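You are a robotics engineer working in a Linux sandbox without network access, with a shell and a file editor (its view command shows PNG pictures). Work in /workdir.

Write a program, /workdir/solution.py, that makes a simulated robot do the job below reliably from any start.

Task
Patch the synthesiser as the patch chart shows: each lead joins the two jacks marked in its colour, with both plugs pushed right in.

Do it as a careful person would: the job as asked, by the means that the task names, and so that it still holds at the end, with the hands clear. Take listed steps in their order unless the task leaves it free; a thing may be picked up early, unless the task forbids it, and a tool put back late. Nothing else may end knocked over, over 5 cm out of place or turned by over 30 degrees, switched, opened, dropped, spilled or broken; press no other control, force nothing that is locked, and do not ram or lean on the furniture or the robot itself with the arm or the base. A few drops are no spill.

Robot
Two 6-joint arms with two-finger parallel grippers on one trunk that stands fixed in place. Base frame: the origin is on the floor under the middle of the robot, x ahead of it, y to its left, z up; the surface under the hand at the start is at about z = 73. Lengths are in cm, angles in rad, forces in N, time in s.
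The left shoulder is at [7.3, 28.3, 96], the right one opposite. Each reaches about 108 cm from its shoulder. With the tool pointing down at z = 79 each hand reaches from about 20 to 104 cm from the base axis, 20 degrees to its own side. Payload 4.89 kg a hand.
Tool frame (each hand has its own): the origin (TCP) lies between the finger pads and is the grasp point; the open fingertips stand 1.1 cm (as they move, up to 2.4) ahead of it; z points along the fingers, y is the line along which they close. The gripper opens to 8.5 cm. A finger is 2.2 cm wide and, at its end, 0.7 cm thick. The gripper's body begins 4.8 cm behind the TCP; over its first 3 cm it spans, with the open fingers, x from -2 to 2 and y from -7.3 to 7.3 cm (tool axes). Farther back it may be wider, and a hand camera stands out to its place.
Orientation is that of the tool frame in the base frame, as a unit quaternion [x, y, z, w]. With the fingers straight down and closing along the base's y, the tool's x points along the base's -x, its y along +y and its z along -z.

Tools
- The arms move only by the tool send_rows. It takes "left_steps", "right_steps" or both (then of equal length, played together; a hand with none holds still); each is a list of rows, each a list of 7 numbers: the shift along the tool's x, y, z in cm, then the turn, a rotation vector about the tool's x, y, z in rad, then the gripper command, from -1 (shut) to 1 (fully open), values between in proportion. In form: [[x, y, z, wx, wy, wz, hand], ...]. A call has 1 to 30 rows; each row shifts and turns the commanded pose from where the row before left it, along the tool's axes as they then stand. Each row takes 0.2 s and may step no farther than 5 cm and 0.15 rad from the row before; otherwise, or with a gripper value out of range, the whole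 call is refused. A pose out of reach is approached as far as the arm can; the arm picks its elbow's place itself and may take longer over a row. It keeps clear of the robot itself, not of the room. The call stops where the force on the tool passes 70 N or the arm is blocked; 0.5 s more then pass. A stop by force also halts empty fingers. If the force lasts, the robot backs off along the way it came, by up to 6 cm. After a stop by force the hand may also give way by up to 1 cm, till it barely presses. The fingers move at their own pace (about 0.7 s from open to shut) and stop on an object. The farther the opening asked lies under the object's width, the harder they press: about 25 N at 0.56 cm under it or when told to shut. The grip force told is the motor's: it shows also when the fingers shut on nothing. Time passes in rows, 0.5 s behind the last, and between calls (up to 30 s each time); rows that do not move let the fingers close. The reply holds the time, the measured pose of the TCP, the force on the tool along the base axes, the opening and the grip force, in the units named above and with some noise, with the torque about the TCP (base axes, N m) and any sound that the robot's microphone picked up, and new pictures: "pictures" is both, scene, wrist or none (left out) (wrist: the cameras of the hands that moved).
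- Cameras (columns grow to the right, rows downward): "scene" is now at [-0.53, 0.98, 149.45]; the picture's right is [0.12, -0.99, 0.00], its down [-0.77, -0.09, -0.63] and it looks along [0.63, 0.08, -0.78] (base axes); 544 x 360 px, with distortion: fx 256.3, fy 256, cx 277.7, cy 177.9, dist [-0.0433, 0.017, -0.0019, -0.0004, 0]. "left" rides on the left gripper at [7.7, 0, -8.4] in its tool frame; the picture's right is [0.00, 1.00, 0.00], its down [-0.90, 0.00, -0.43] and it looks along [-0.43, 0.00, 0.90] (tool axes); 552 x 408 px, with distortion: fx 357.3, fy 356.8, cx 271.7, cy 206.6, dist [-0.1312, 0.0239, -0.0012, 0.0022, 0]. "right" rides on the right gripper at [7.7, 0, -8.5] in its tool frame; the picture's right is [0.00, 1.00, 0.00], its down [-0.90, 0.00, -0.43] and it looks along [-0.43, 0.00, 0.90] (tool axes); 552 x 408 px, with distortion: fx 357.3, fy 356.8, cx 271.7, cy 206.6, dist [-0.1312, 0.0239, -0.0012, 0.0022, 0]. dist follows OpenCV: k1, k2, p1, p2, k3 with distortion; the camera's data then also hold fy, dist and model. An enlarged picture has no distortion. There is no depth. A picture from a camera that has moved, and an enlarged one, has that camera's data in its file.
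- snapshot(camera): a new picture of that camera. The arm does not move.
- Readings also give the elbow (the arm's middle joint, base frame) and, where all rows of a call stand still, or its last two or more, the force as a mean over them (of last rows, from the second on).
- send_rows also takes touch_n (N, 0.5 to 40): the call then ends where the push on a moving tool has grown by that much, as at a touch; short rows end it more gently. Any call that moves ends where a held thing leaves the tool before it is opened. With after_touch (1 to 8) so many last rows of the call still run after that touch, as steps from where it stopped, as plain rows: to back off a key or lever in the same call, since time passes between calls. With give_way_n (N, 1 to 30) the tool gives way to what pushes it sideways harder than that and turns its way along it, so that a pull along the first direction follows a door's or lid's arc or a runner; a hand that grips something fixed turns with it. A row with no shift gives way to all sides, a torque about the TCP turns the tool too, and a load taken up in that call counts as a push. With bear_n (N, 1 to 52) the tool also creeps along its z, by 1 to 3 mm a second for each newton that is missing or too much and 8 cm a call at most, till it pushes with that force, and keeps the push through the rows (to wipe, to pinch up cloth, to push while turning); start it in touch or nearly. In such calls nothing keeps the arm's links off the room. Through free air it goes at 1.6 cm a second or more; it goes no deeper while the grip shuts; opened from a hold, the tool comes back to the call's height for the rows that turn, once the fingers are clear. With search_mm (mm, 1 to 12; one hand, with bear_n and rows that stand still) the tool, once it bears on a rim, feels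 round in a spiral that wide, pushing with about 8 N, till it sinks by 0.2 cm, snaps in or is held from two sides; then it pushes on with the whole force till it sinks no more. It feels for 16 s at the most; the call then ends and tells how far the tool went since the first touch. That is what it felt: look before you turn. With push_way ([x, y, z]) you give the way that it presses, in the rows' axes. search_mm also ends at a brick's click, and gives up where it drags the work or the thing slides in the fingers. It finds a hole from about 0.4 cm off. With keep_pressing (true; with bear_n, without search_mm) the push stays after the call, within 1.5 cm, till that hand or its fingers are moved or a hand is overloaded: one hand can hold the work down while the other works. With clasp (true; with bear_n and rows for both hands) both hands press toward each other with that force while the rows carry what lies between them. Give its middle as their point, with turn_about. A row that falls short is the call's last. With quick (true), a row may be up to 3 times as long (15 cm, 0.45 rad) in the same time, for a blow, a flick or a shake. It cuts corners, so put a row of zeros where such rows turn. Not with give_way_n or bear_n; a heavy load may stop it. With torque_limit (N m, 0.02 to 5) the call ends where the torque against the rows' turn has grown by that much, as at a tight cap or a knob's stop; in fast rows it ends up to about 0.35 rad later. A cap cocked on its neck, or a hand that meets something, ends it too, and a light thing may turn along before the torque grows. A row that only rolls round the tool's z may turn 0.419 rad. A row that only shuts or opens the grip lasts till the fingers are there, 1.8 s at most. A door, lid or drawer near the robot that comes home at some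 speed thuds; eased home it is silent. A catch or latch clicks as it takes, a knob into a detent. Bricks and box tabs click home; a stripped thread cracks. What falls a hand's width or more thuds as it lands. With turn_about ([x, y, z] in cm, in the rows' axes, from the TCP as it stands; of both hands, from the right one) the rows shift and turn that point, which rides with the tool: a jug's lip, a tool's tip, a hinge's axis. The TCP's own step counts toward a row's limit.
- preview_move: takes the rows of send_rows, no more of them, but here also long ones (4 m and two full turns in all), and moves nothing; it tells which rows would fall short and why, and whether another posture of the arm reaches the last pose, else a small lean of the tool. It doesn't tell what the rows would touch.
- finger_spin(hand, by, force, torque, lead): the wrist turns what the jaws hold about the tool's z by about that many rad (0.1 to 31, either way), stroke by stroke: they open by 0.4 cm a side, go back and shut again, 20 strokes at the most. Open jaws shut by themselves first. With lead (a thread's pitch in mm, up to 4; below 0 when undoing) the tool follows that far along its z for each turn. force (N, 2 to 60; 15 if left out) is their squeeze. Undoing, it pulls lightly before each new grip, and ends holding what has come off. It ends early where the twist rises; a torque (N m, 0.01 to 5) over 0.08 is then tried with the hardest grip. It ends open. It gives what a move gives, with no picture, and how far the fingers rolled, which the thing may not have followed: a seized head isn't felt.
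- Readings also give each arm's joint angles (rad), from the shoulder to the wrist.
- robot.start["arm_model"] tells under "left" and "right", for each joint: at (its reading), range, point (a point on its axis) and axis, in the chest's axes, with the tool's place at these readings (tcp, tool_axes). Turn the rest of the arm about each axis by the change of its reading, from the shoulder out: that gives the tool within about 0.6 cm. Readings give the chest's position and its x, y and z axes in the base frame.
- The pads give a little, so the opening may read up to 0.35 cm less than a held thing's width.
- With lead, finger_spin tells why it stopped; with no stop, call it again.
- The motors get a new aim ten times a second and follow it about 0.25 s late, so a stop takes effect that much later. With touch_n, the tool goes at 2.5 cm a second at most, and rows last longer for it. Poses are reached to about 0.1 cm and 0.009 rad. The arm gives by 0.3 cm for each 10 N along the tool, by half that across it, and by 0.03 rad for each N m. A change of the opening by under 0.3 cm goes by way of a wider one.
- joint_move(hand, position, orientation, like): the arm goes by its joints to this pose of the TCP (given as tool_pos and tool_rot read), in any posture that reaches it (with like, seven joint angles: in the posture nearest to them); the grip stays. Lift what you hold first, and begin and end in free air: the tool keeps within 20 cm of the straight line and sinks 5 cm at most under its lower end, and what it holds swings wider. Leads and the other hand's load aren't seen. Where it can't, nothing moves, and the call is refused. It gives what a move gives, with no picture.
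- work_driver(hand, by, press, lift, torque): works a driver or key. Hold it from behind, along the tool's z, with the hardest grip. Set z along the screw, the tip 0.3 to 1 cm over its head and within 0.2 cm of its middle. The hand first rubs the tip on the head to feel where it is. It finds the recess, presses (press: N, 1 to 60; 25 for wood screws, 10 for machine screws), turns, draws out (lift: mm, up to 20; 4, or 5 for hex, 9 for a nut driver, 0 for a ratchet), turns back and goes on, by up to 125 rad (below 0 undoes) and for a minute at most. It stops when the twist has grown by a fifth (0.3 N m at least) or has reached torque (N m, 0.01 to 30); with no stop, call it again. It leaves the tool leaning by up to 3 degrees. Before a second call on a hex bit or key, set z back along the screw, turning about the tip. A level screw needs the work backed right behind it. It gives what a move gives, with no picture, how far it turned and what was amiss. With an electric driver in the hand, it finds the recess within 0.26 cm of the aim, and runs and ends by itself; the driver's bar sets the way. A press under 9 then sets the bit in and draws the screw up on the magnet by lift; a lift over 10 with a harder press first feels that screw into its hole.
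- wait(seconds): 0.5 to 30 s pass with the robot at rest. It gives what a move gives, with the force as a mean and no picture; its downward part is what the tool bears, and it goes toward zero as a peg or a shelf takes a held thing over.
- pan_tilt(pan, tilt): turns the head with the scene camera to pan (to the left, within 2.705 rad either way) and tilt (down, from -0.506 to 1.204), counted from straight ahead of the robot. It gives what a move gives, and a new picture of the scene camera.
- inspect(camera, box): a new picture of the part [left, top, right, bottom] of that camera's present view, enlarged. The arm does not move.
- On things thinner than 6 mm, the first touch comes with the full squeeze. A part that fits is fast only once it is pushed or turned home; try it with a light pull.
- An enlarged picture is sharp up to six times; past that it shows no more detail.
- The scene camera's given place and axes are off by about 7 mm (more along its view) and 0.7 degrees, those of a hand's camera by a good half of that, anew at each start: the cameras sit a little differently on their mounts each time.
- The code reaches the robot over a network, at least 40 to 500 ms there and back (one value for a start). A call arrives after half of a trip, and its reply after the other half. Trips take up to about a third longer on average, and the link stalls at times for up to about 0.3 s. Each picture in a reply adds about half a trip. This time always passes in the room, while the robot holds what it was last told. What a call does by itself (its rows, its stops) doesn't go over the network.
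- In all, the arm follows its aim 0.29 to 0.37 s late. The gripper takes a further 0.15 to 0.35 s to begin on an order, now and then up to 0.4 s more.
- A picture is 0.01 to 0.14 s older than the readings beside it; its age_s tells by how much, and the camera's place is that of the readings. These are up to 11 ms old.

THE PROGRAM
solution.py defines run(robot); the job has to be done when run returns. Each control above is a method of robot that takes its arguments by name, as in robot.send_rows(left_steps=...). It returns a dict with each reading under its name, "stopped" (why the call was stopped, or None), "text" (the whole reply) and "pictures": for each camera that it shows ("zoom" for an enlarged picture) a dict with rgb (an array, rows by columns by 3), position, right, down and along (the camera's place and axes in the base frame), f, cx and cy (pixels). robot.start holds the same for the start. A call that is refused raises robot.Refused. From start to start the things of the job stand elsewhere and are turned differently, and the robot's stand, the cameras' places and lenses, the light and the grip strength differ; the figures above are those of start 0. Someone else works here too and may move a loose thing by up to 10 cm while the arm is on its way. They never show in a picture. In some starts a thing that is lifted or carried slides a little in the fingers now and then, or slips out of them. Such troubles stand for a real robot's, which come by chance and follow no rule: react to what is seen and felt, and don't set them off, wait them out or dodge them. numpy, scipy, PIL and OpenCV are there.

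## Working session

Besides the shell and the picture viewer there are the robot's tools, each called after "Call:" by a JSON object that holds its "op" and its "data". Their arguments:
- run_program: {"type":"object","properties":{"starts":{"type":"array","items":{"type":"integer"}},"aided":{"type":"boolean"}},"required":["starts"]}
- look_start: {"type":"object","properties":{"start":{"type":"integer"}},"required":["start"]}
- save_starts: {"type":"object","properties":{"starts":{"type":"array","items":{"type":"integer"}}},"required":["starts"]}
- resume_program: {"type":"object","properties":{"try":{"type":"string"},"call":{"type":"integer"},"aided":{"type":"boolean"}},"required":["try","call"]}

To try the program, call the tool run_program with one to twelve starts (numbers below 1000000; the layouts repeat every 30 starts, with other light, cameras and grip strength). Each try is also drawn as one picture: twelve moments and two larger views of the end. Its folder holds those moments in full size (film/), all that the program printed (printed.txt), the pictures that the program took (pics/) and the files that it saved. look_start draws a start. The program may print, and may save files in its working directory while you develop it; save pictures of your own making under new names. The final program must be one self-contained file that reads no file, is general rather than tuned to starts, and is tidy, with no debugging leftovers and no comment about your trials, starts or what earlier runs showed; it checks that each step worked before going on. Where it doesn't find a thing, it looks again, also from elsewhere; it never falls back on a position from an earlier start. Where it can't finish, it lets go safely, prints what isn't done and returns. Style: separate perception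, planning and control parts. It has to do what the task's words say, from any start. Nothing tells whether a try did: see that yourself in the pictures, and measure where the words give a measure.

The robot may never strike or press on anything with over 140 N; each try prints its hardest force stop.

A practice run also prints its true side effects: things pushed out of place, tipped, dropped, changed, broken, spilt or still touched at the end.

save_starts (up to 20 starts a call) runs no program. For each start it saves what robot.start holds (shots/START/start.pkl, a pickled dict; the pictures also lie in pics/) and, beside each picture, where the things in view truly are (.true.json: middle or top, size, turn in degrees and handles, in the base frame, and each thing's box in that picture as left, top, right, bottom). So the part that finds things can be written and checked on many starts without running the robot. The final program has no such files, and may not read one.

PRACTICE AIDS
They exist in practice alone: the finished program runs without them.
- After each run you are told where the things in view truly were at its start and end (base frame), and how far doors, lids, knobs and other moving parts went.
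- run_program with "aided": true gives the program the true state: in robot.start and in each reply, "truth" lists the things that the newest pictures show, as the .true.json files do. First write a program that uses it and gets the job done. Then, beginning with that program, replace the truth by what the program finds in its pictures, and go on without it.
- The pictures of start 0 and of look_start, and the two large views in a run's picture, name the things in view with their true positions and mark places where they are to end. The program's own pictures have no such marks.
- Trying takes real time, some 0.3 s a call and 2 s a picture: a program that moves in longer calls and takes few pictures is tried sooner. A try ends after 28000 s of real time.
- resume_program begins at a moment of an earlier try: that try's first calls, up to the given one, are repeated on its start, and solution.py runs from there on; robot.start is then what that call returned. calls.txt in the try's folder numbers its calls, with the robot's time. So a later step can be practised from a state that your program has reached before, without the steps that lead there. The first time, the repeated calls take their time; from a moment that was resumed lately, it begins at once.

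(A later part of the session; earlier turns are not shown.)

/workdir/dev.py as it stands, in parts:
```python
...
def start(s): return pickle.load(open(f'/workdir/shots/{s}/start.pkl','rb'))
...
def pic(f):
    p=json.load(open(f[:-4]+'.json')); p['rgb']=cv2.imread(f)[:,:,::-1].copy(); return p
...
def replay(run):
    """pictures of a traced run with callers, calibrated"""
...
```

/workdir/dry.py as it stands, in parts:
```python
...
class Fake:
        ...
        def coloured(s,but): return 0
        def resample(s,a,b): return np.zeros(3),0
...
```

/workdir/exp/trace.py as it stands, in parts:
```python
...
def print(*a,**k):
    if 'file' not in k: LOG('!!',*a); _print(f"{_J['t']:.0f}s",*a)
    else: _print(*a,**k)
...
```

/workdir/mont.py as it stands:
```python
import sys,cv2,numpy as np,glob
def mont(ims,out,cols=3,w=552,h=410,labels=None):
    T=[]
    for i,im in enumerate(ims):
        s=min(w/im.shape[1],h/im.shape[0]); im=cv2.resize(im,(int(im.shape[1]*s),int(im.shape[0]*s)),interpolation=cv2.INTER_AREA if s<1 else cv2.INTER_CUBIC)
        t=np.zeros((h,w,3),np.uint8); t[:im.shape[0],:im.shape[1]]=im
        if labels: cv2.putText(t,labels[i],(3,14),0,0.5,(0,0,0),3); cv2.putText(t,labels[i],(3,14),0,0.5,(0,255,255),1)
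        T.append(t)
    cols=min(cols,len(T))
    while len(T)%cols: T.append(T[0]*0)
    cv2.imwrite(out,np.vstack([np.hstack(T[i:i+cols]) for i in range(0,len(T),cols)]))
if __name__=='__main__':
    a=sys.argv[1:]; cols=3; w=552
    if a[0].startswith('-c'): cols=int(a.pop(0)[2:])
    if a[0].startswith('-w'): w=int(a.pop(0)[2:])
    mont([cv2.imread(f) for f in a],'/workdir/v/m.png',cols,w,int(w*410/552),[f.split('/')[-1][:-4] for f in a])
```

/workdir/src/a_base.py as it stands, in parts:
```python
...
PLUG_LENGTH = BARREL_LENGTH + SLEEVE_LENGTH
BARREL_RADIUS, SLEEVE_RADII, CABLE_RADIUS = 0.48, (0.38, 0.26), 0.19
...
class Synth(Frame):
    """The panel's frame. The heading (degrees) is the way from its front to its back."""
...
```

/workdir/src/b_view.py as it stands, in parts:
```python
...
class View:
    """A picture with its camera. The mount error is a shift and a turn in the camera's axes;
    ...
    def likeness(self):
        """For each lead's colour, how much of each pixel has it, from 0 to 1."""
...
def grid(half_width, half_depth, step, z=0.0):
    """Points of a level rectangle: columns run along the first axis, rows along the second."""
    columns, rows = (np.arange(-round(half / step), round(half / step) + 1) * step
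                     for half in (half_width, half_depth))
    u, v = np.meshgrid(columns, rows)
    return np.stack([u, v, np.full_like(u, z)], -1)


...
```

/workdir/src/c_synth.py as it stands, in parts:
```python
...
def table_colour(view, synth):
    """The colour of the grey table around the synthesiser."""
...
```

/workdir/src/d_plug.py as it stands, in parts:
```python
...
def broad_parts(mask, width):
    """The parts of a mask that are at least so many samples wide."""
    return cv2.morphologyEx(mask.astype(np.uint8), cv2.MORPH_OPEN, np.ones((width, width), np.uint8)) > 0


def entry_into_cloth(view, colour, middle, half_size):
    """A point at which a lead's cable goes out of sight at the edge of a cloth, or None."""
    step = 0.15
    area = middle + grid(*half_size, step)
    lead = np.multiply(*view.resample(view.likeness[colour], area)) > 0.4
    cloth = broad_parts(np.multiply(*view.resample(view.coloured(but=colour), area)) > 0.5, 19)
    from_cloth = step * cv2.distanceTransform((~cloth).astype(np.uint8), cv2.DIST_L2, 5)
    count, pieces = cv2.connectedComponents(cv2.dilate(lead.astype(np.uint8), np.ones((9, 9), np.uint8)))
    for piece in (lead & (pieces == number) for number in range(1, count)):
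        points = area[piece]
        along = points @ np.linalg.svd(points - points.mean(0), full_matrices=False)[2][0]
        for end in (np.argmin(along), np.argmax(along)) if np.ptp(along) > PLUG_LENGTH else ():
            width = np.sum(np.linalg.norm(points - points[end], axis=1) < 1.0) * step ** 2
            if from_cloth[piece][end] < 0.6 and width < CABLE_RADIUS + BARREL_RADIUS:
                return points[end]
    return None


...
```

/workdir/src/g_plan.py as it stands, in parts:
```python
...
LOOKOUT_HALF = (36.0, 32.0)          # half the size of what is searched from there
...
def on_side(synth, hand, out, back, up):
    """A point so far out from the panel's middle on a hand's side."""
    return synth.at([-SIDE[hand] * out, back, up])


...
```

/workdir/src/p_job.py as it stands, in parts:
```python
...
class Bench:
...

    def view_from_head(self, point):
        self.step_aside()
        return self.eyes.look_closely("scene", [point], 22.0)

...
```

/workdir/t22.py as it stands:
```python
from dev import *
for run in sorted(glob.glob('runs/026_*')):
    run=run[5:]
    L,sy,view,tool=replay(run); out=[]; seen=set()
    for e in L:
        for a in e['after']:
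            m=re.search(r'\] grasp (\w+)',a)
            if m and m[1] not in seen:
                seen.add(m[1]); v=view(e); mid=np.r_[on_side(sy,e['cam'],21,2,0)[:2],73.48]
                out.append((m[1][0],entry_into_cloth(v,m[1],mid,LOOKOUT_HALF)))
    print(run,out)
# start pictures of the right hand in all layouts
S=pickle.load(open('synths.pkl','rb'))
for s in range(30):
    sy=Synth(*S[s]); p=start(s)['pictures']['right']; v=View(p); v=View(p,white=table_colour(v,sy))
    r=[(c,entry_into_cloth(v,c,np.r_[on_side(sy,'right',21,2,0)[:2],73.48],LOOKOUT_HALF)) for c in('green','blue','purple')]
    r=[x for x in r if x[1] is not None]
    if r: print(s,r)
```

```bash
cd /workdir && cat > t23.py <<'EOF'
from dev import *
ims=[]
for run in ['031_start30','031_start54','031_start55','031_start50']:
    L,sy,view,tool=replay(run)
    for i,e in enumerate(L):
        if e['by']=='view_from_head':
            print(run,i,e['f'],L[i-1]['f'],L[i-1]['by'])
            ims.append(e['f'])
print(' '.join(ims))
EOF
python3 t23.py; python3 mont.py -c2 -w800 $(python3 t23.py | tail -1); ls -la --time-style=full-iso runs/031_start39/pics | awk '{print $7,$9}' | grep png | sort | awk 'NR%6==0' | head -40
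```

```text
031_start30 56 /workdir/runs/031_start30/pics/200_zoom.png /workdir/runs/031_start30/pics/197_right.png views_of_table
031_start30 58 /workdir/runs/031_start30/pics/211_zoom.png /workdir/runs/031_start30/pics/202_zoom.png refine_grasp
031_start30 81 /workdir/runs/031_start30/pics/285_zoom.png /workdir/runs/031_start30/pics/282_right.png views_of_table
031_start30 83 /workdir/runs/031_start30/pics/295_zoom.png /workdir/runs/031_start30/pics/287_zoom.png refine_grasp
031_start54 55 /workdir/runs/031_start54/pics/209_zoom.png /workdir/runs/031_start54/pics/206_right.png views_of_table
031_start54 57 /workdir/runs/031_start54/pics/220_zoom.png /workdir/runs/031_start54/pics/211_zoom.png refine_grasp
031_start55 80 /workdir/runs/031_start55/pics/293_zoom.png /workdir/runs/031_start55/pics/291_right.png views_of_table
031_start55 82 /workdir/runs/031_start55/pics/304_zoom.png /workdir/runs/031_start55/pics/295_zoom.png refine_grasp
/workdir/runs/031_start30/pics/200_zoom.png /workdir/runs/031_start30/pics/211_zoom.png /workdir/runs/031_start30/pics/285_zoom.png /workdir/runs/031_start30/pics/295_zoom.png /workdir/runs/031_start54/pics/209_zoom.png /workdir/runs/031_start54/pics/220_zoom.png /workdir/runs/031_start55/pics/293_zoom.png /workdir/runs/031_start55/pics/304_zoom.png
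00:00:00.000000000 004_zoom.png
00:00:00.000000000 014_right.png
00:00:00.000000000 038_zoom.png
00:00:00.000000000 070_left.png
00:00:00.000000000 095_right.png
00:00:00.000000000 111_zoom.png
00:00:00.000000000 144_left.png
00:00:00.000000000 163_zoom.png
00:00:00.000000000 191_zoom.png
00:00:00.000000000 212_zoom.png
00:00:00.000000000 234_zoom.png
```

View /workdir/v/m.png

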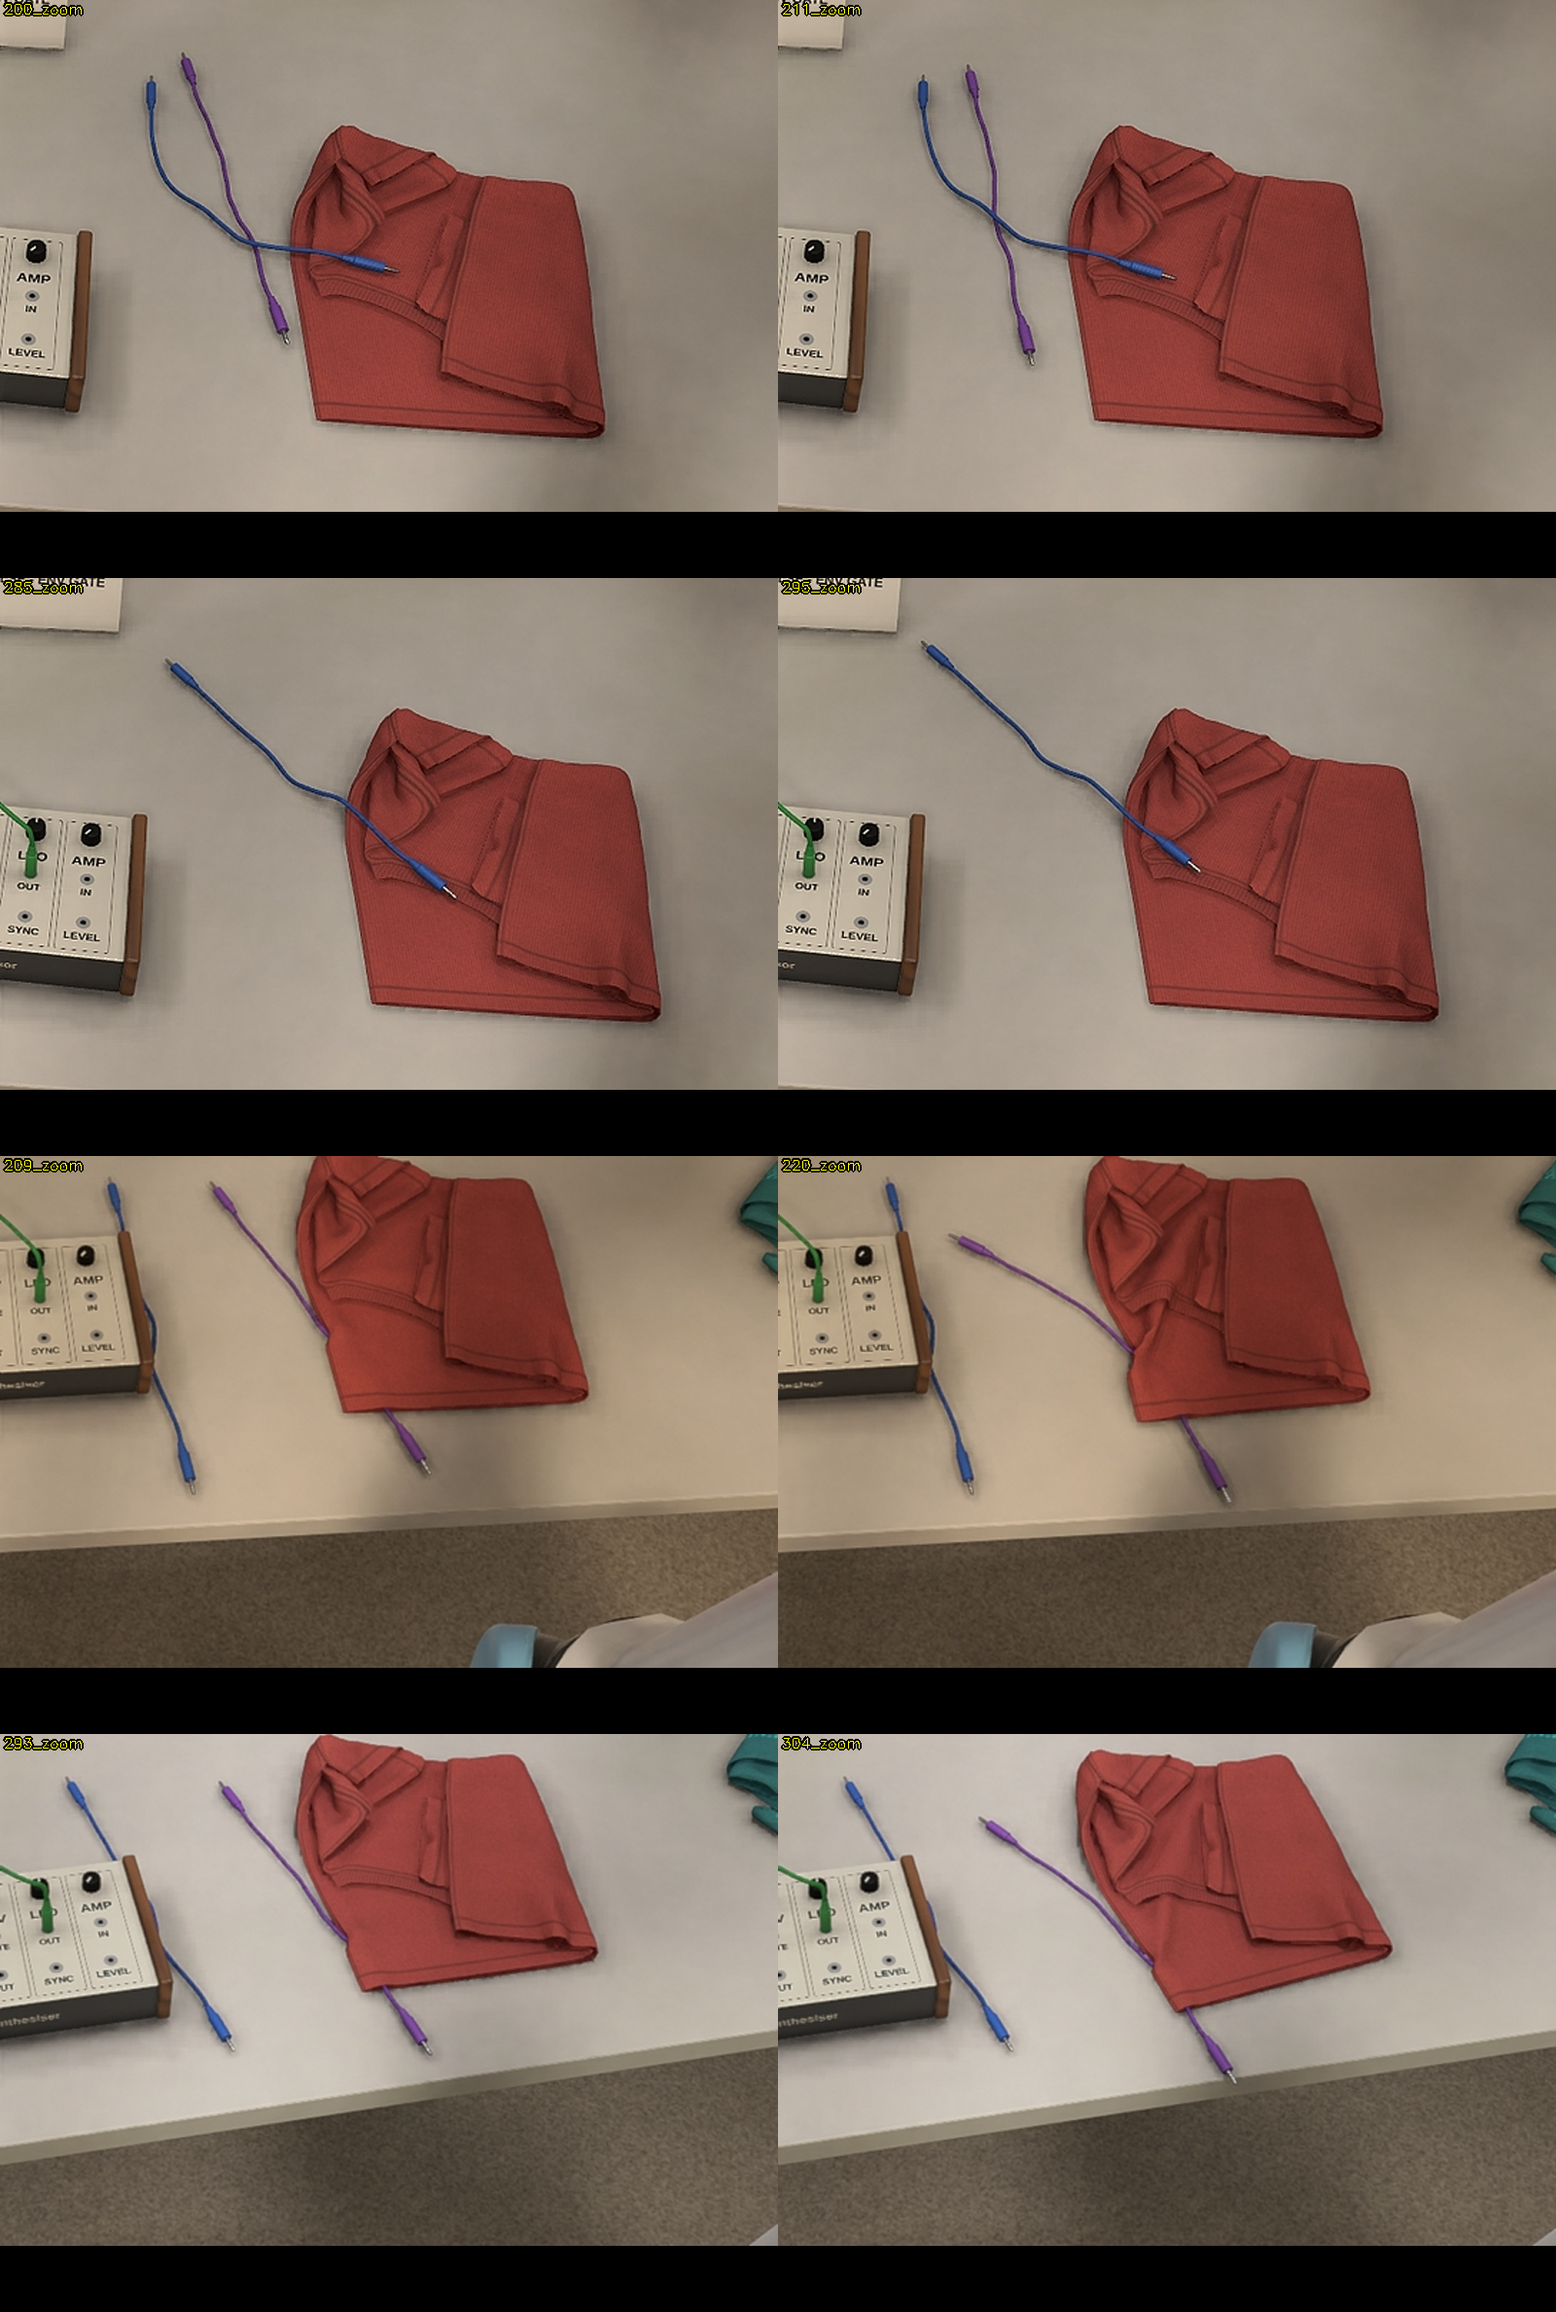

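```bash
cd /workdir && cat > t24.py <<'EOF'
from dev import *
ims=[]
for run,n in [('031_start30','197'),('031_start30','282'),('031_start54','206'),('031_start55','291')]:
    L,sy,view,tool=replay(run)
    e=[e for e in L if f'/{n}_right' in e['f']][0]; v=view(e)
    colour='blue' if n=='282' else 'purple'
    mid=np.r_[on_side(sy,'right',21,2,0)[:2],73.48]
    area=mid+grid(*LOOKOUT_HALF,0.15)
    lead = np.multiply(*v.resample(v.likeness[colour], area)) > 0.4
    cloth = broad_parts(np.multiply(*v.resample(v.coloured(but=colour), area)) > 0.5, 19)
    im=v.resample(v.rgb,area)[0][:,:,::-1].copy()
    m=np.zeros_like(im); m[cloth]=(0,0,160); m[lead]=(255,255,255)
    p=entry_into_cloth(v,colour,mid,LOOKOUT_HALF); print(run,n,p)
    if p is not None: cv2.circle(m,tuple(np.round((p-area[0,0])[:2]/0.15).astype(int).tolist()),8,(0,255,0),1)
    cv2.imwrite(f'v/e{run}{n}.png',np.hstack([im,m])); ims.append(f'v/e{run}{n}.png')
print(' '.join(ims))
EOF
python3 t24.py; python3 mont.py -c2 -w800 $(python3 t24.py | tail -1); grep -n "CABLE_LENGTH\s*[,=]\|LOOKOUT_HALF =\|^LOOKOUTS" src/*.py; sed -n 100,160p src/d_plug.py
```

```text
031_start30 197 [ 67.97 -34.15  73.48]
031_start30 282 [ 68.12 -29.5   73.48]
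031_start54 206 [ 46.44 -34.94  73.48]
031_start55 291 [ 56.24 -38.07  73.48]
v/e031_start30197.png v/e031_start30282.png v/e031_start54206.png v/e031_start55291.png
src/a_base.py:51:CABLE_LENGTH, CABLE_BEND = 28.0, 3.0         # the plug's weight bends the cable over about this length
src/g_plan.py:18:LOOKOUTS = ((21.0, -13.0), (25.0, 5.0), (14.0, -24.0), (40.0, -10.0))
src/g_plan.py:19:LOOKOUT_HALF = (36.0, 32.0)          # half the size of what is searched from there
                          xtol=1e-3).x
    return (plug_at(x), *(outline.agreement(plug_at(x)) for outline in outlines))


def robust_but_for_last(count):
    """A loss for least_squares that forgives outliers, but not in the last residuals."""
    def loss(squares):
        values = np.array([2 * (np.sqrt(1 + squares) - 1), (1 + squares) ** -0.5, -0.5 * (1 + squares) ** -1.5])
        values[:, -count:] = squares[-count:], np.ones(count), np.zeros(count)
        return values
    return loss


def lying_plugs(view, colour, middle, half_size, chart):
    """The plugs of a colour that lie level around a point, at about its height."""
    found = []
    for _, guess in spot_plugs(view, colour, Frame(middle, np.eye(3)), half_size, range(0, 360, 10)):
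        plug, agreement = fit_plug([view], colour, guess, [1.0, 1.0, 0.05], [0.3, 0.3, 0.03])
        if agreement > 0.95 and not on_chart(view, plug.middle, chart):
            found.append(plug)
    return found


def resting_plug(view, colour, seen):
    """A lying plug again, in a close view; None if it has gone."""
    for _, guess in spot_plugs(view, colour, Frame(seen.middle, np.eye(3)), (3.0, 3.0), range(0, 360, 10))[:1]:
        plug, agreement = fit_plug([view], colour, guess, [1.0, 1.0, 0.05], [0.3, 0.3, 0.03])
        if agreement > 0.85:
            return plug
    return None


def held_plug(own, side, colour, guess, pose):
    """The plug between the pads, from the hand's own view and one from the side, and how well it fits them."""
    plug, in_own, in_side = fit_plug([own, side], colour, guess, [1.0, 0.3, 1.0], [0.3, 0.02, 0.3], pose.axes, True)
    return plug, in_side if in_own > 0.9 else 0.0


def confirmed(guess, seen):
    """A plug made more exact by a sighting of it; None if the two differ by more than their errors."""
    if np.linalg.norm(seen.middle - guess.middle) > 0.45 or angle_between(seen.axis, guess.axis) > 5.0:
        return None
    axis = unit(guess.axis + seen.axis)
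    return Plug(seen.middle + axis * BARREL_LENGTH / 2, axis)


def plug_height(view, colour, hole, held):
    """How far above the panel the shoulder of the plug in a jack is; None if none is seen there."""
    plug, agreement = fit_plug([view], colour, standing(hole, 0.2), [0.02, 0.02, 1.0], 0.03, held=held)
    height = plug.shoulder[2] - hole[2]
    return height if agreement > 0.8 and height > -0.25 else None


def on_chart(view, point, chart):
    """Whether the chart's sheet is what the view shows on the way to this point."""
    eye, point = chart.local(view.camera.origin), chart.local(point)
    crossing = eye + (point - eye) * eye[2] / (eye[2] - point[2])
    return point[2] < 0 and np.all((crossing[:2] > CHART_SHEET[0, :2] + 1.5) & (crossing[:2] < CHART_SHEET[1, :2]))


def hanging_plug(view, colour, near, reach):
```

View /workdir/v/m.png

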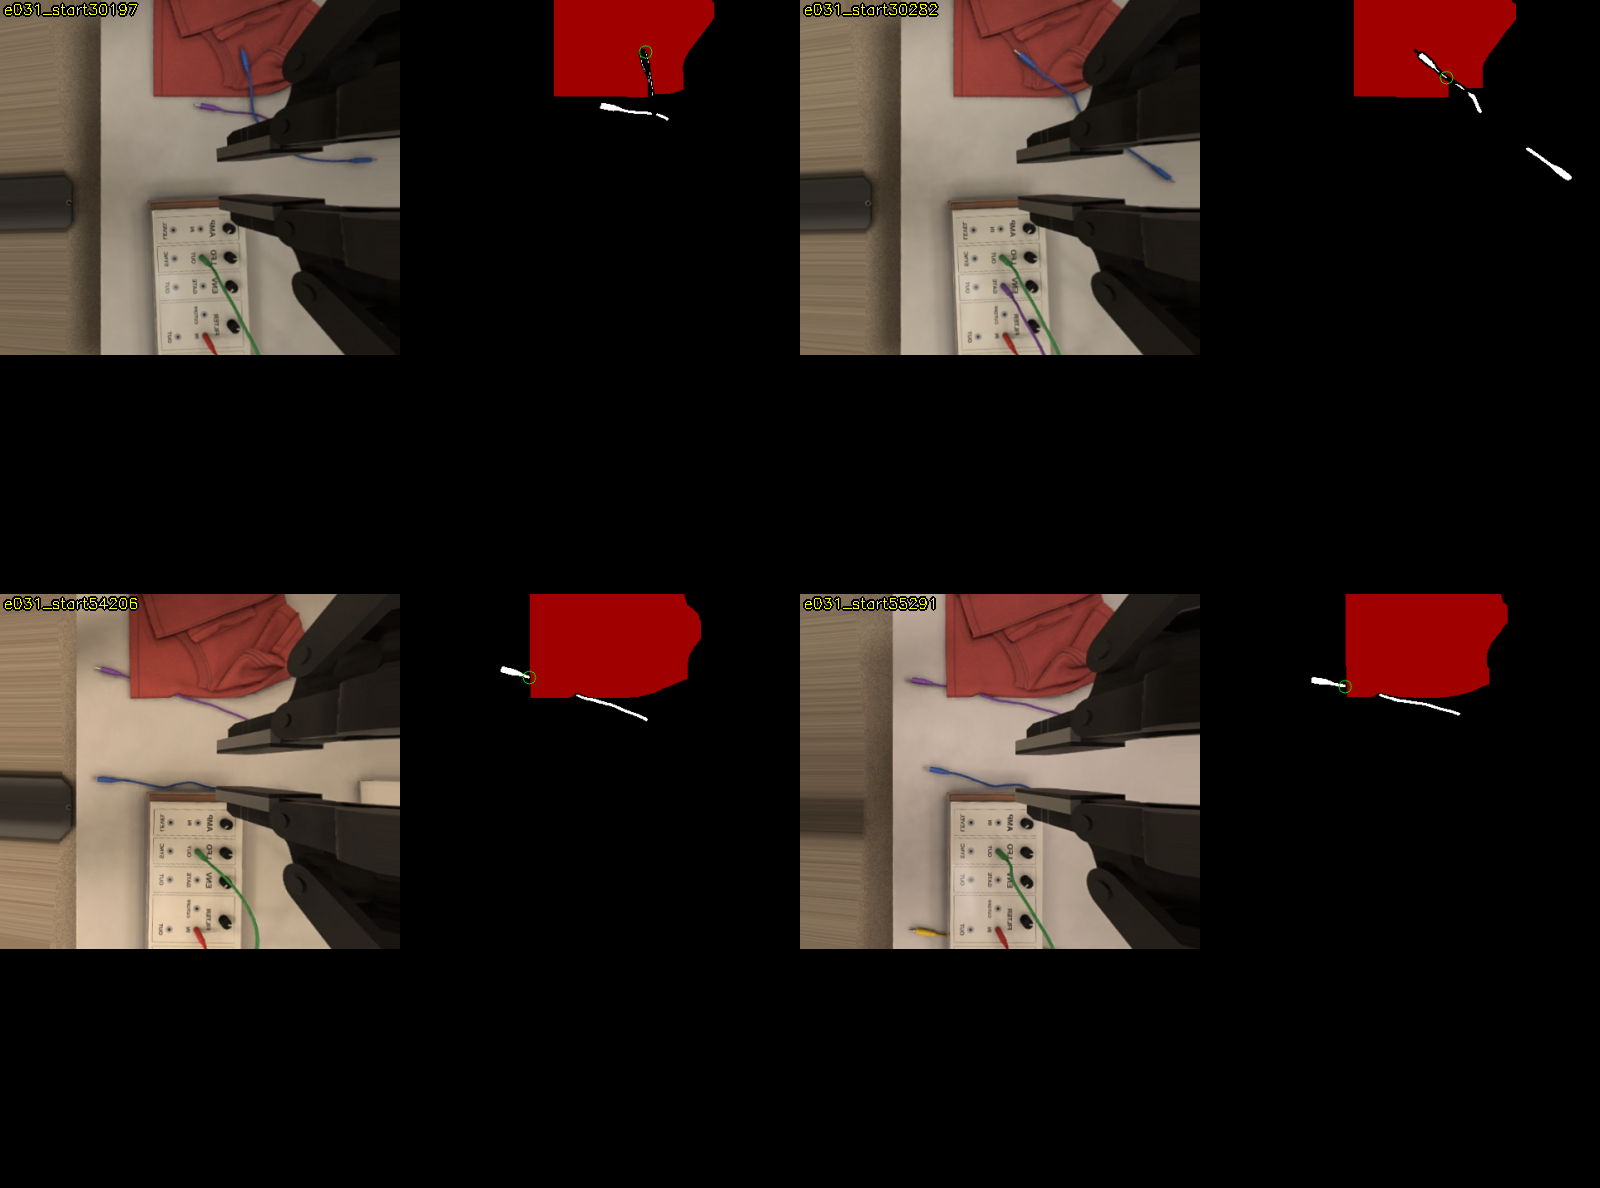

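```bash
cd /workdir && cp -r src old/src_031 && python3 - <<'EOF'
p='src/d_plug.py'; s=open(p).read()
i=s.index('def entry_into_cloth')
s=s[:i]+'''def cloth_in(view, colour, area):
    """Which samples of an area belong to a cloth, or to a lead that lies on top of it."""
    patches = broad_parts(np.multiply(*view.resample(view.coloured(but=colour), area)) > 0.5, 9)
    return broad_parts(~broad_parts(~patches, 19), 19)


def entry_into_cloth(view, colour, middle, half_size):
    """A point at which a lead's cable goes out of sight at the edge of a cloth, or None."""
    step = 0.15
    area = middle + grid(*half_size, step)
    lead = np.multiply(*view.resample(view.likeness[colour], area)) > 0.4
    cloth = cloth_in(view, colour, area)
    within, beside = (step * cv2.distanceTransform(mask.astype(np.uint8), cv2.DIST_L2, 5) for mask in (cloth, ~cloth))
    if broad_parts(lead & (within > 0.5), 3).any():
        return None
    count, pieces = cv2.connectedComponents(cv2.dilate((lead & ~cloth).astype(np.uint8), np.ones((9, 9), np.uint8)))
    for piece in (lead & ~cloth & (pieces == number) for number in range(1, count)):
        points = area[piece]
        along = points @ np.linalg.svd(points - points.mean(0), full_matrices=False)[2][0]
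        for end in (np.argmin(along), np.argmax(along)) if np.ptp(along) > PLUG_LENGTH else ():
            width = np.sum(np.linalg.norm(points - points[end], axis=1) < 1.0) * step ** 2
            if beside[piece][end] < 0.6 and width < CABLE_RADIUS + BARREL_RADIUS:
                return points[end]
    return None


def cloth_has_moved(before, after, colour, near):
    """Whether the outline of a cloth near a point differs between two views from one place."""
    area = near + grid(20.0, 20.0, 0.15)
    return broad_parts(cloth_in(before, colour, area) != cloth_in(after, colour, area), 4).mean() > 0.003
'''
open(p,'w').write(s)
EOF
cat > t25.py <<'EOF'
from dev import *
ims=[]
for run,a,b,colour,near in [('031_start30',200,211,'purple',[67.97,-34.15]),('031_start30',285,295,'blue',[68.12,-29.5]),('031_start54',209,220,'purple',[46.44,-34.94]),('031_start55',293,304,'purple',[56.24,-38.07])]:
    L,sy,view,tool=replay(run)
    W=table_colour(View(pic([e for e in L if e['cam']=='scene'][0]['f'])),sy)
    A,B=(View(pic(f'runs/{run}/pics/{n}_zoom.png'),white=W) for n in (a,b))
    near=np.r_[near,73.48]; area=near+grid(20,20,.15)
    ca,cb=cloth_in(A,colour,area),cloth_in(B,colour,area)
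    print(run,colour,[(w,round(broad_parts(ca!=cb,w).sum()*.0225,1)) for w in (1,2,3,4,5,7,9)],cloth_has_moved(A,B,colour,near))
    cv2.imwrite(f'v/c{a}.png',np.dstack([ca,cb,cb]).astype(np.uint8)*255); ims.append(f'v/c{a}.png')
print(' '.join(ims))
EOF
python3 t24.py; python3 t25.py; python3 mont.py -c4 -w400 v/c200.png v/c285.png v/c209.png v/c293.png
sed -i "s/glob.glob('runs\/026_\*')/glob.glob('runs\/026_*')+glob.glob('runs\/031_*')+glob.glob('runs\/025_*')+glob.glob('runs\/024_*')/" t22.py; time OMP_NUM_THREADS=1 python3 t22.py
```

```text
031_start30 197 None
031_start30 282 None
031_start54 206 [ 46.44 -34.94  73.48]
031_start55 291 [ 56.24 -38.07  73.48]
v/e031_start30197.png v/e031_start30282.png v/e031_start54206.png v/e031_start55291.png
031_start30 purple [(1, np.float64(0.6)), (2, np.float64(0.0)), (3, np.float64(0.0)), (4, np.float64(0.0)), (5, np.float64(0.0)), (7, np.float64(0.0)), (9, np.float64(0.0))] False
031_start30 blue [(1, np.float64(2.0)), (2, np.float64(1.3)), (3, np.float64(0.4)), (4, np.float64(0.4)), (5, np.float64(0.0)), (7, np.float64(0.0)), (9, np.float64(0.0))] False
031_start54 purple [(1, np.float64(40.0)), (2, np.float64(39.1)), (3, np.float64(38.0)), (4, np.float64(37.8)), (5, np.float64(36.5)), (7, np.float64(29.6)), (9, np.float64(21.9))] True
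031_start55 purple [(1, np.float64(43.8)), (2, np.float64(43.8)), (3, np.float64(42.4)), (4, np.float64(40.5)), (5, np.float64(36.7)), (7, np.float64(31.3)), (9, np.float64(27.1))] True
v/c200.png v/c285.png v/c209.png v/c293.pngTraceback (most recent call last):
  File "/workdir/t22.py", line 4, in <module>
    L,sy,view,tool=replay(run); out=[]; seen=set()
                   ~~~~~~^^^^^
  File "/workdir/dev.py", line 26, in replay
    if m: L.append(dict(f=pics[k],by=m[1],cam=m[3] or 'scene',after=[])); k+=1
                          ~~~~^^^
IndexError: list index out of range

real	0m0.357s
user	0m0.304s
sys	0m0.048s
```

View /workdir/v/m.png

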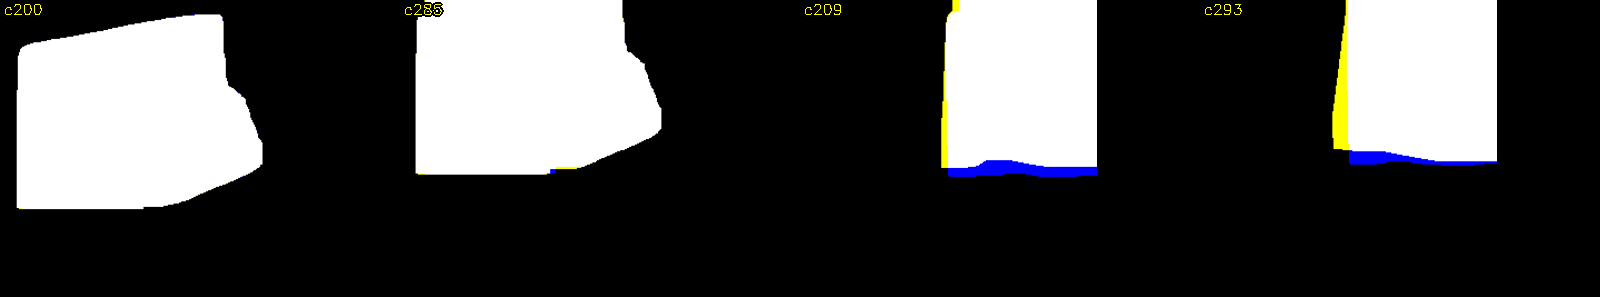

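```bash
cd /workdir && python3 - <<'EOF'
p='src/d_plug.py'; s=open(p).read()
s=s.replace('''    area = near + grid(20.0, 20.0, 0.15)
    return broad_parts(cloth_in(before, colour, area) != cloth_in(after, colour, area), 4).mean() > 0.003
''','''    step = 0.15
    area = near + grid(20.0, 20.0, step)
    return broad_parts(cloth_in(before, colour, area) != cloth_in(after, colour, area), 4).sum() * step ** 2 > 10.0
''')
open(p,'w').write(s)
s=open('t22.py').read()
s=s.replace("    L,sy,view,tool=replay(run); out=[]; seen=set()","    try: L,sy,view,tool=replay(run)\n    except Exception as x: print(run,'skip'); continue\n    out=[]; seen=set()")
s=s.replace("print(run,out)","print(run,len(out),[o for o in out if o[1] is not None])")
open('t22.py','w').write(s)
EOF
time OMP_NUM_THREADS=1 python3 t22.py; python3 t25.py | cut -d']' -f2
```

```text
024_start1 skip
024_start17 skip
024_start19 skip
024_start2 skip
024_start3 skip
024_start5 skip
024_start6 skip
024_start9 skip
025_start34 skip
025_start37 skip
025_start38 skip
025_start40 skip
025_start42 skip
025_start43 skip
025_start45 skip
025_start46 skip
025_start50 skip
025_start51 skip
025_start52 skip
025_start53 skip
026_start41 5 []
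026_start48 5 []
026_start54 5 [('p', array([ 46.47, -34.96,  73.48]))]
026_start55 5 [('p', array([ 56.4 , -38.07,  73.48])), ('b', array([ 59.25, -21.12,  73.48]))]
026_start56 5 []
026_start57 5 []
026_start58 5 []
026_start59 5 []
031_start30 5 []
031_start32 5 []
031_start33 5 []
031_start35 5 []
031_start36 5 []
031_start39 2 []
031_start44 5 []
031_start50 5 []
031_start54 5 [('p', array([ 46.44, -34.94,  73.48]))]
031_start55 5 [('p', array([ 56.24, -38.07,  73.48]))]
1 [('green', array([ 56.49, -36.61,  73.48]))]
20 [('purple', array([ 44.12, -30.96,  73.48]))]
24 [('purple', array([ 56.38, -31.71,  73.48]))]
25 [('purple', array([ 55.74, -38.27,  73.48]))]
 False
 False
 True
 True
v/c200.png v/c285.png v/c209.png v/c293.png
real	0m20.216s
user	0m18.327s
sys	0m1.783s
```

```bash
cd /workdir && grep -n "^\[[0-9 .]*\] [>!]" runs/031_start39/trace.txt | cut -c1-110 | head -70; ls runs/031_start39/pics | tail -22 | tr '\n' ' '; sed -n 1,25p exp/trace.py | cut -c1-200
```

```text
1:[  0    0.0] > survey
16:[ 13   10.8] > pick_up red
29:[ 20   22.9] > lift_off red
34:[ 24   38.4] > take_loose_plug red right
54:[ 38   59.0] > let_hang left
58:[ 41   65.5] > take_loose_plug red left
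80:[ 56   81.5] > plug_in red left OSC RAMP
85:[ 59   88.1] > measure red left OSC RAMP
96:[ 66   94.2] > push_home red left
102:[ 70  100.7] > plug_in red right FILTER IN
107:[ 73  106.7] !! TEST DROP right
110:[ 75  110.1] !! red lead: the move stopped: test drop
112:[ 76  111.2] > plug_in red right FILTER IN
117:[ 79  115.9] > measure red right FILTER IN
129:[ 87  124.0] !! red lead: the plug has slid in the fingers
131:[ 88  125.1] > pull_out red left OSC RAMP
145:[ 99  142.0] > let_hang right
149:[102  149.4] > take_loose_plug red right
169:[116  166.8] > plug_in red left OSC RAMP
174:[119  173.1] > measure red left OSC RAMP
186:[127  179.6] !! search left
188:[128  183.9] > push_home red left
194:[132  189.8] > plug_in red right FILTER IN
199:[135  196.0] > measure red right FILTER IN
211:[143  202.7] > push_home red right
217:[147  209.7] > put_down red
218:[147  209.7] > pick_up green
231:[154  221.9] > lift_off green
235:[157  236.5] > take_loose_plug green left
255:[171  255.8] > let_hang right
259:[174  262.4] > take_loose_plug green right
277:[186  276.1] > plug_in green left OSC PITCH
282:[189  282.5] !! TEST DROP left
285:[191  286.0] !! green lead: the move stopped: test drop
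287:[192  287.1] > plug_in green left OSC PITCH
292:[195  292.6] > measure green left OSC PITCH
304:[203  300.5] !! green lead: the plug has slid in the fingers
306:[204  301.7] > let_hang left
310:[207  309.4] > take_loose_plug green left
349:[210  311.8] !! Traceback (most recent call last):
383:[210  311.8] !! cpu 14 t 311.8
208_zoom.json 208_zoom.png 210_zoom.json 210_zoom.png 212_zoom.json 212_zoom.png 220_left.json 220_left.png 227_left.json 227_left.png 229_left.json 229_left.png 230_zoom.json 230_zoom.png 232_zoom.json 232_zoom.png 234_zoom.json 234_zoom.png 243_left.json 243_left.png 244_zoom.json 244_zoom.png # development tracing
import pickle, time as _time, inspect as _inspect, traceback as _tb
np.set_printoptions(precision=2,suppress=True,linewidth=200)
_LOG=open('trace.txt','w'); _J={'truth':[],'n':0,'t':0,'T0':_time.time()}
def LOG(*a): print(f"[{_J['n']:3d} {_J['t']:6.1f}]",*a,file=_LOG,flush=True)
class _Spy:
    def __init__(s,r): s._r=r; s.start=r.start; s.Refused=r.Refused
    def __getattr__(s,n):
        f=getattr(s._r,n)
        def g(**k):
            if _time.time()-_J['T0']>2200: raise RuntimeError('wall clock guard')
            rep=f(**k); _J['n']+=1; _J['t']=rep.get('time_s',_J['t'])
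            if rep.get('pictures') and 'truth' in rep: _J['truth']=rep['truth']
            fr=[x.function for x in _inspect.stack(0)[1:7] if x.function not in('_send','_send1','w','g','move','look','look_closely','set_opening','<genexpr>','<listcomp>','wait')][:1]
            if n=='send_rows':
                hs=[h for h in HANDS if h+'_steps' in k]
                LOG('  ',fr[0],len(k[hs[0]+'_steps']),*[f"{h[0].upper()} {rep[h+'_tool_pos']} F{rep[h+'_force']} g{rep[h+'_finger_gap']}" for h in hs],(rep['stopped'] or '').split(';')[0].replace('the
                [LOG('     TEXT',l[:300]) for l in rep['text'].split('\n') if 'short' in l or 'reach' in l]
            else: LOG('  ',fr[0],n,k)
            return rep
        return g
def _true(colour,p):
    T=[t for t in _J['truth'] if t['name']==colour+' patch plug']
    if not T: return ''
    t=min(T,key=lambda t:np.linalg.norm(t['centre']-p.along(-1.1)))
```

View /workdir/runs/031_start39/film.png

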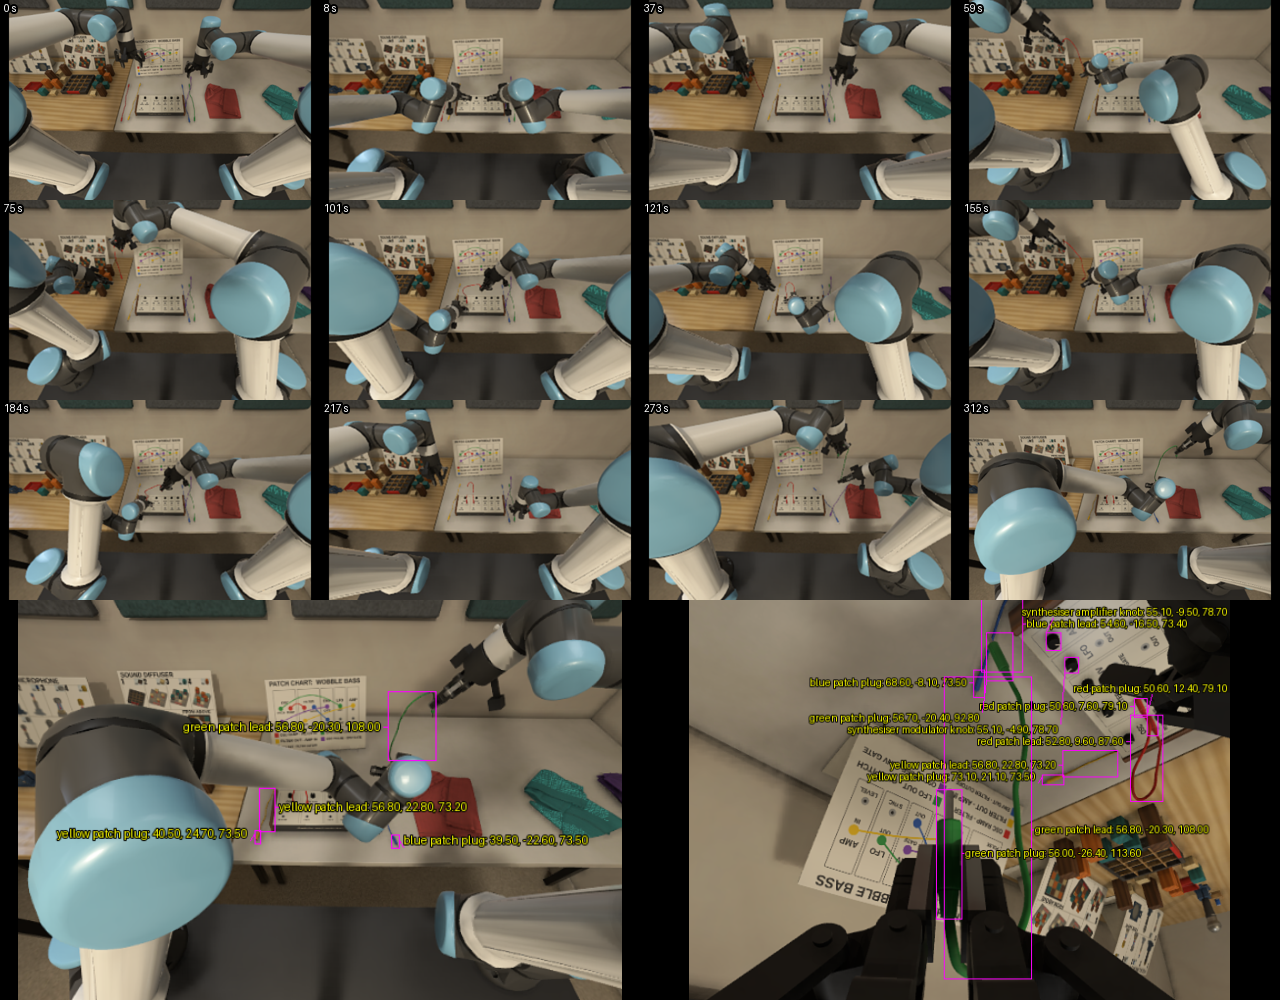

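```bash
cd /workdir && cat > t26.py <<'EOF'
from dev import *
S=pickle.load(open('synths.pkl','rb')); ims=[]
for s,colour in [(1,'green'),(20,'purple'),(24,'purple'),(25,'purple'),(0,'blue'),(9,'purple')]:
    sy=Synth(*S[s]); p=start(s)['pictures']['right']; v=View(p); v=View(p,white=table_colour(v,sy))
    mid=np.r_[on_side(sy,'right',21,2,0)[:2],73.48]
    area=mid+grid(*LOOKOUT_HALF,0.15)
    lead = np.multiply(*v.resample(v.likeness[colour], area)) > 0.4
    cloth = cloth_in(v,colour,area)
    within=.15*cv2.distanceTransform(cloth.astype(np.uint8), cv2.DIST_L2, 5)
    im=v.resample(v.rgb,area)[0][:,:,::-1].copy()
    m=np.zeros_like(im); m[cloth]=(0,0,160); m[lead]=(255,255,255)
    p=entry_into_cloth(v,colour,mid,LOOKOUT_HALF); print(s,p,(lead&(within>.5)).sum()*.0225)
    if p is not None: cv2.circle(m,tuple(np.round((p-area[0,0])[:2]/0.15).astype(int).tolist()),8,(0,255,0),1)
    cv2.imwrite(f'v/e{s}.png',np.hstack([im,m])); ims.append(f'v/e{s}.png')
print(' '.join(ims))
EOF
python3 t26.py; python3 mont.py -c2 -w800 $(python3 t26.py | tail -1)
```

```text
1 [ 56.49 -36.61  73.48] 2.025
20 [ 44.12 -30.96  73.48] 0.0
24 [ 56.38 -31.71  73.48] 0.0
25 [ 55.74 -38.27  73.48] 0.0
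0 None 3.33
9 None 0.0
v/e1.png v/e20.png v/e24.png v/e25.png v/e0.png v/e9.png
```

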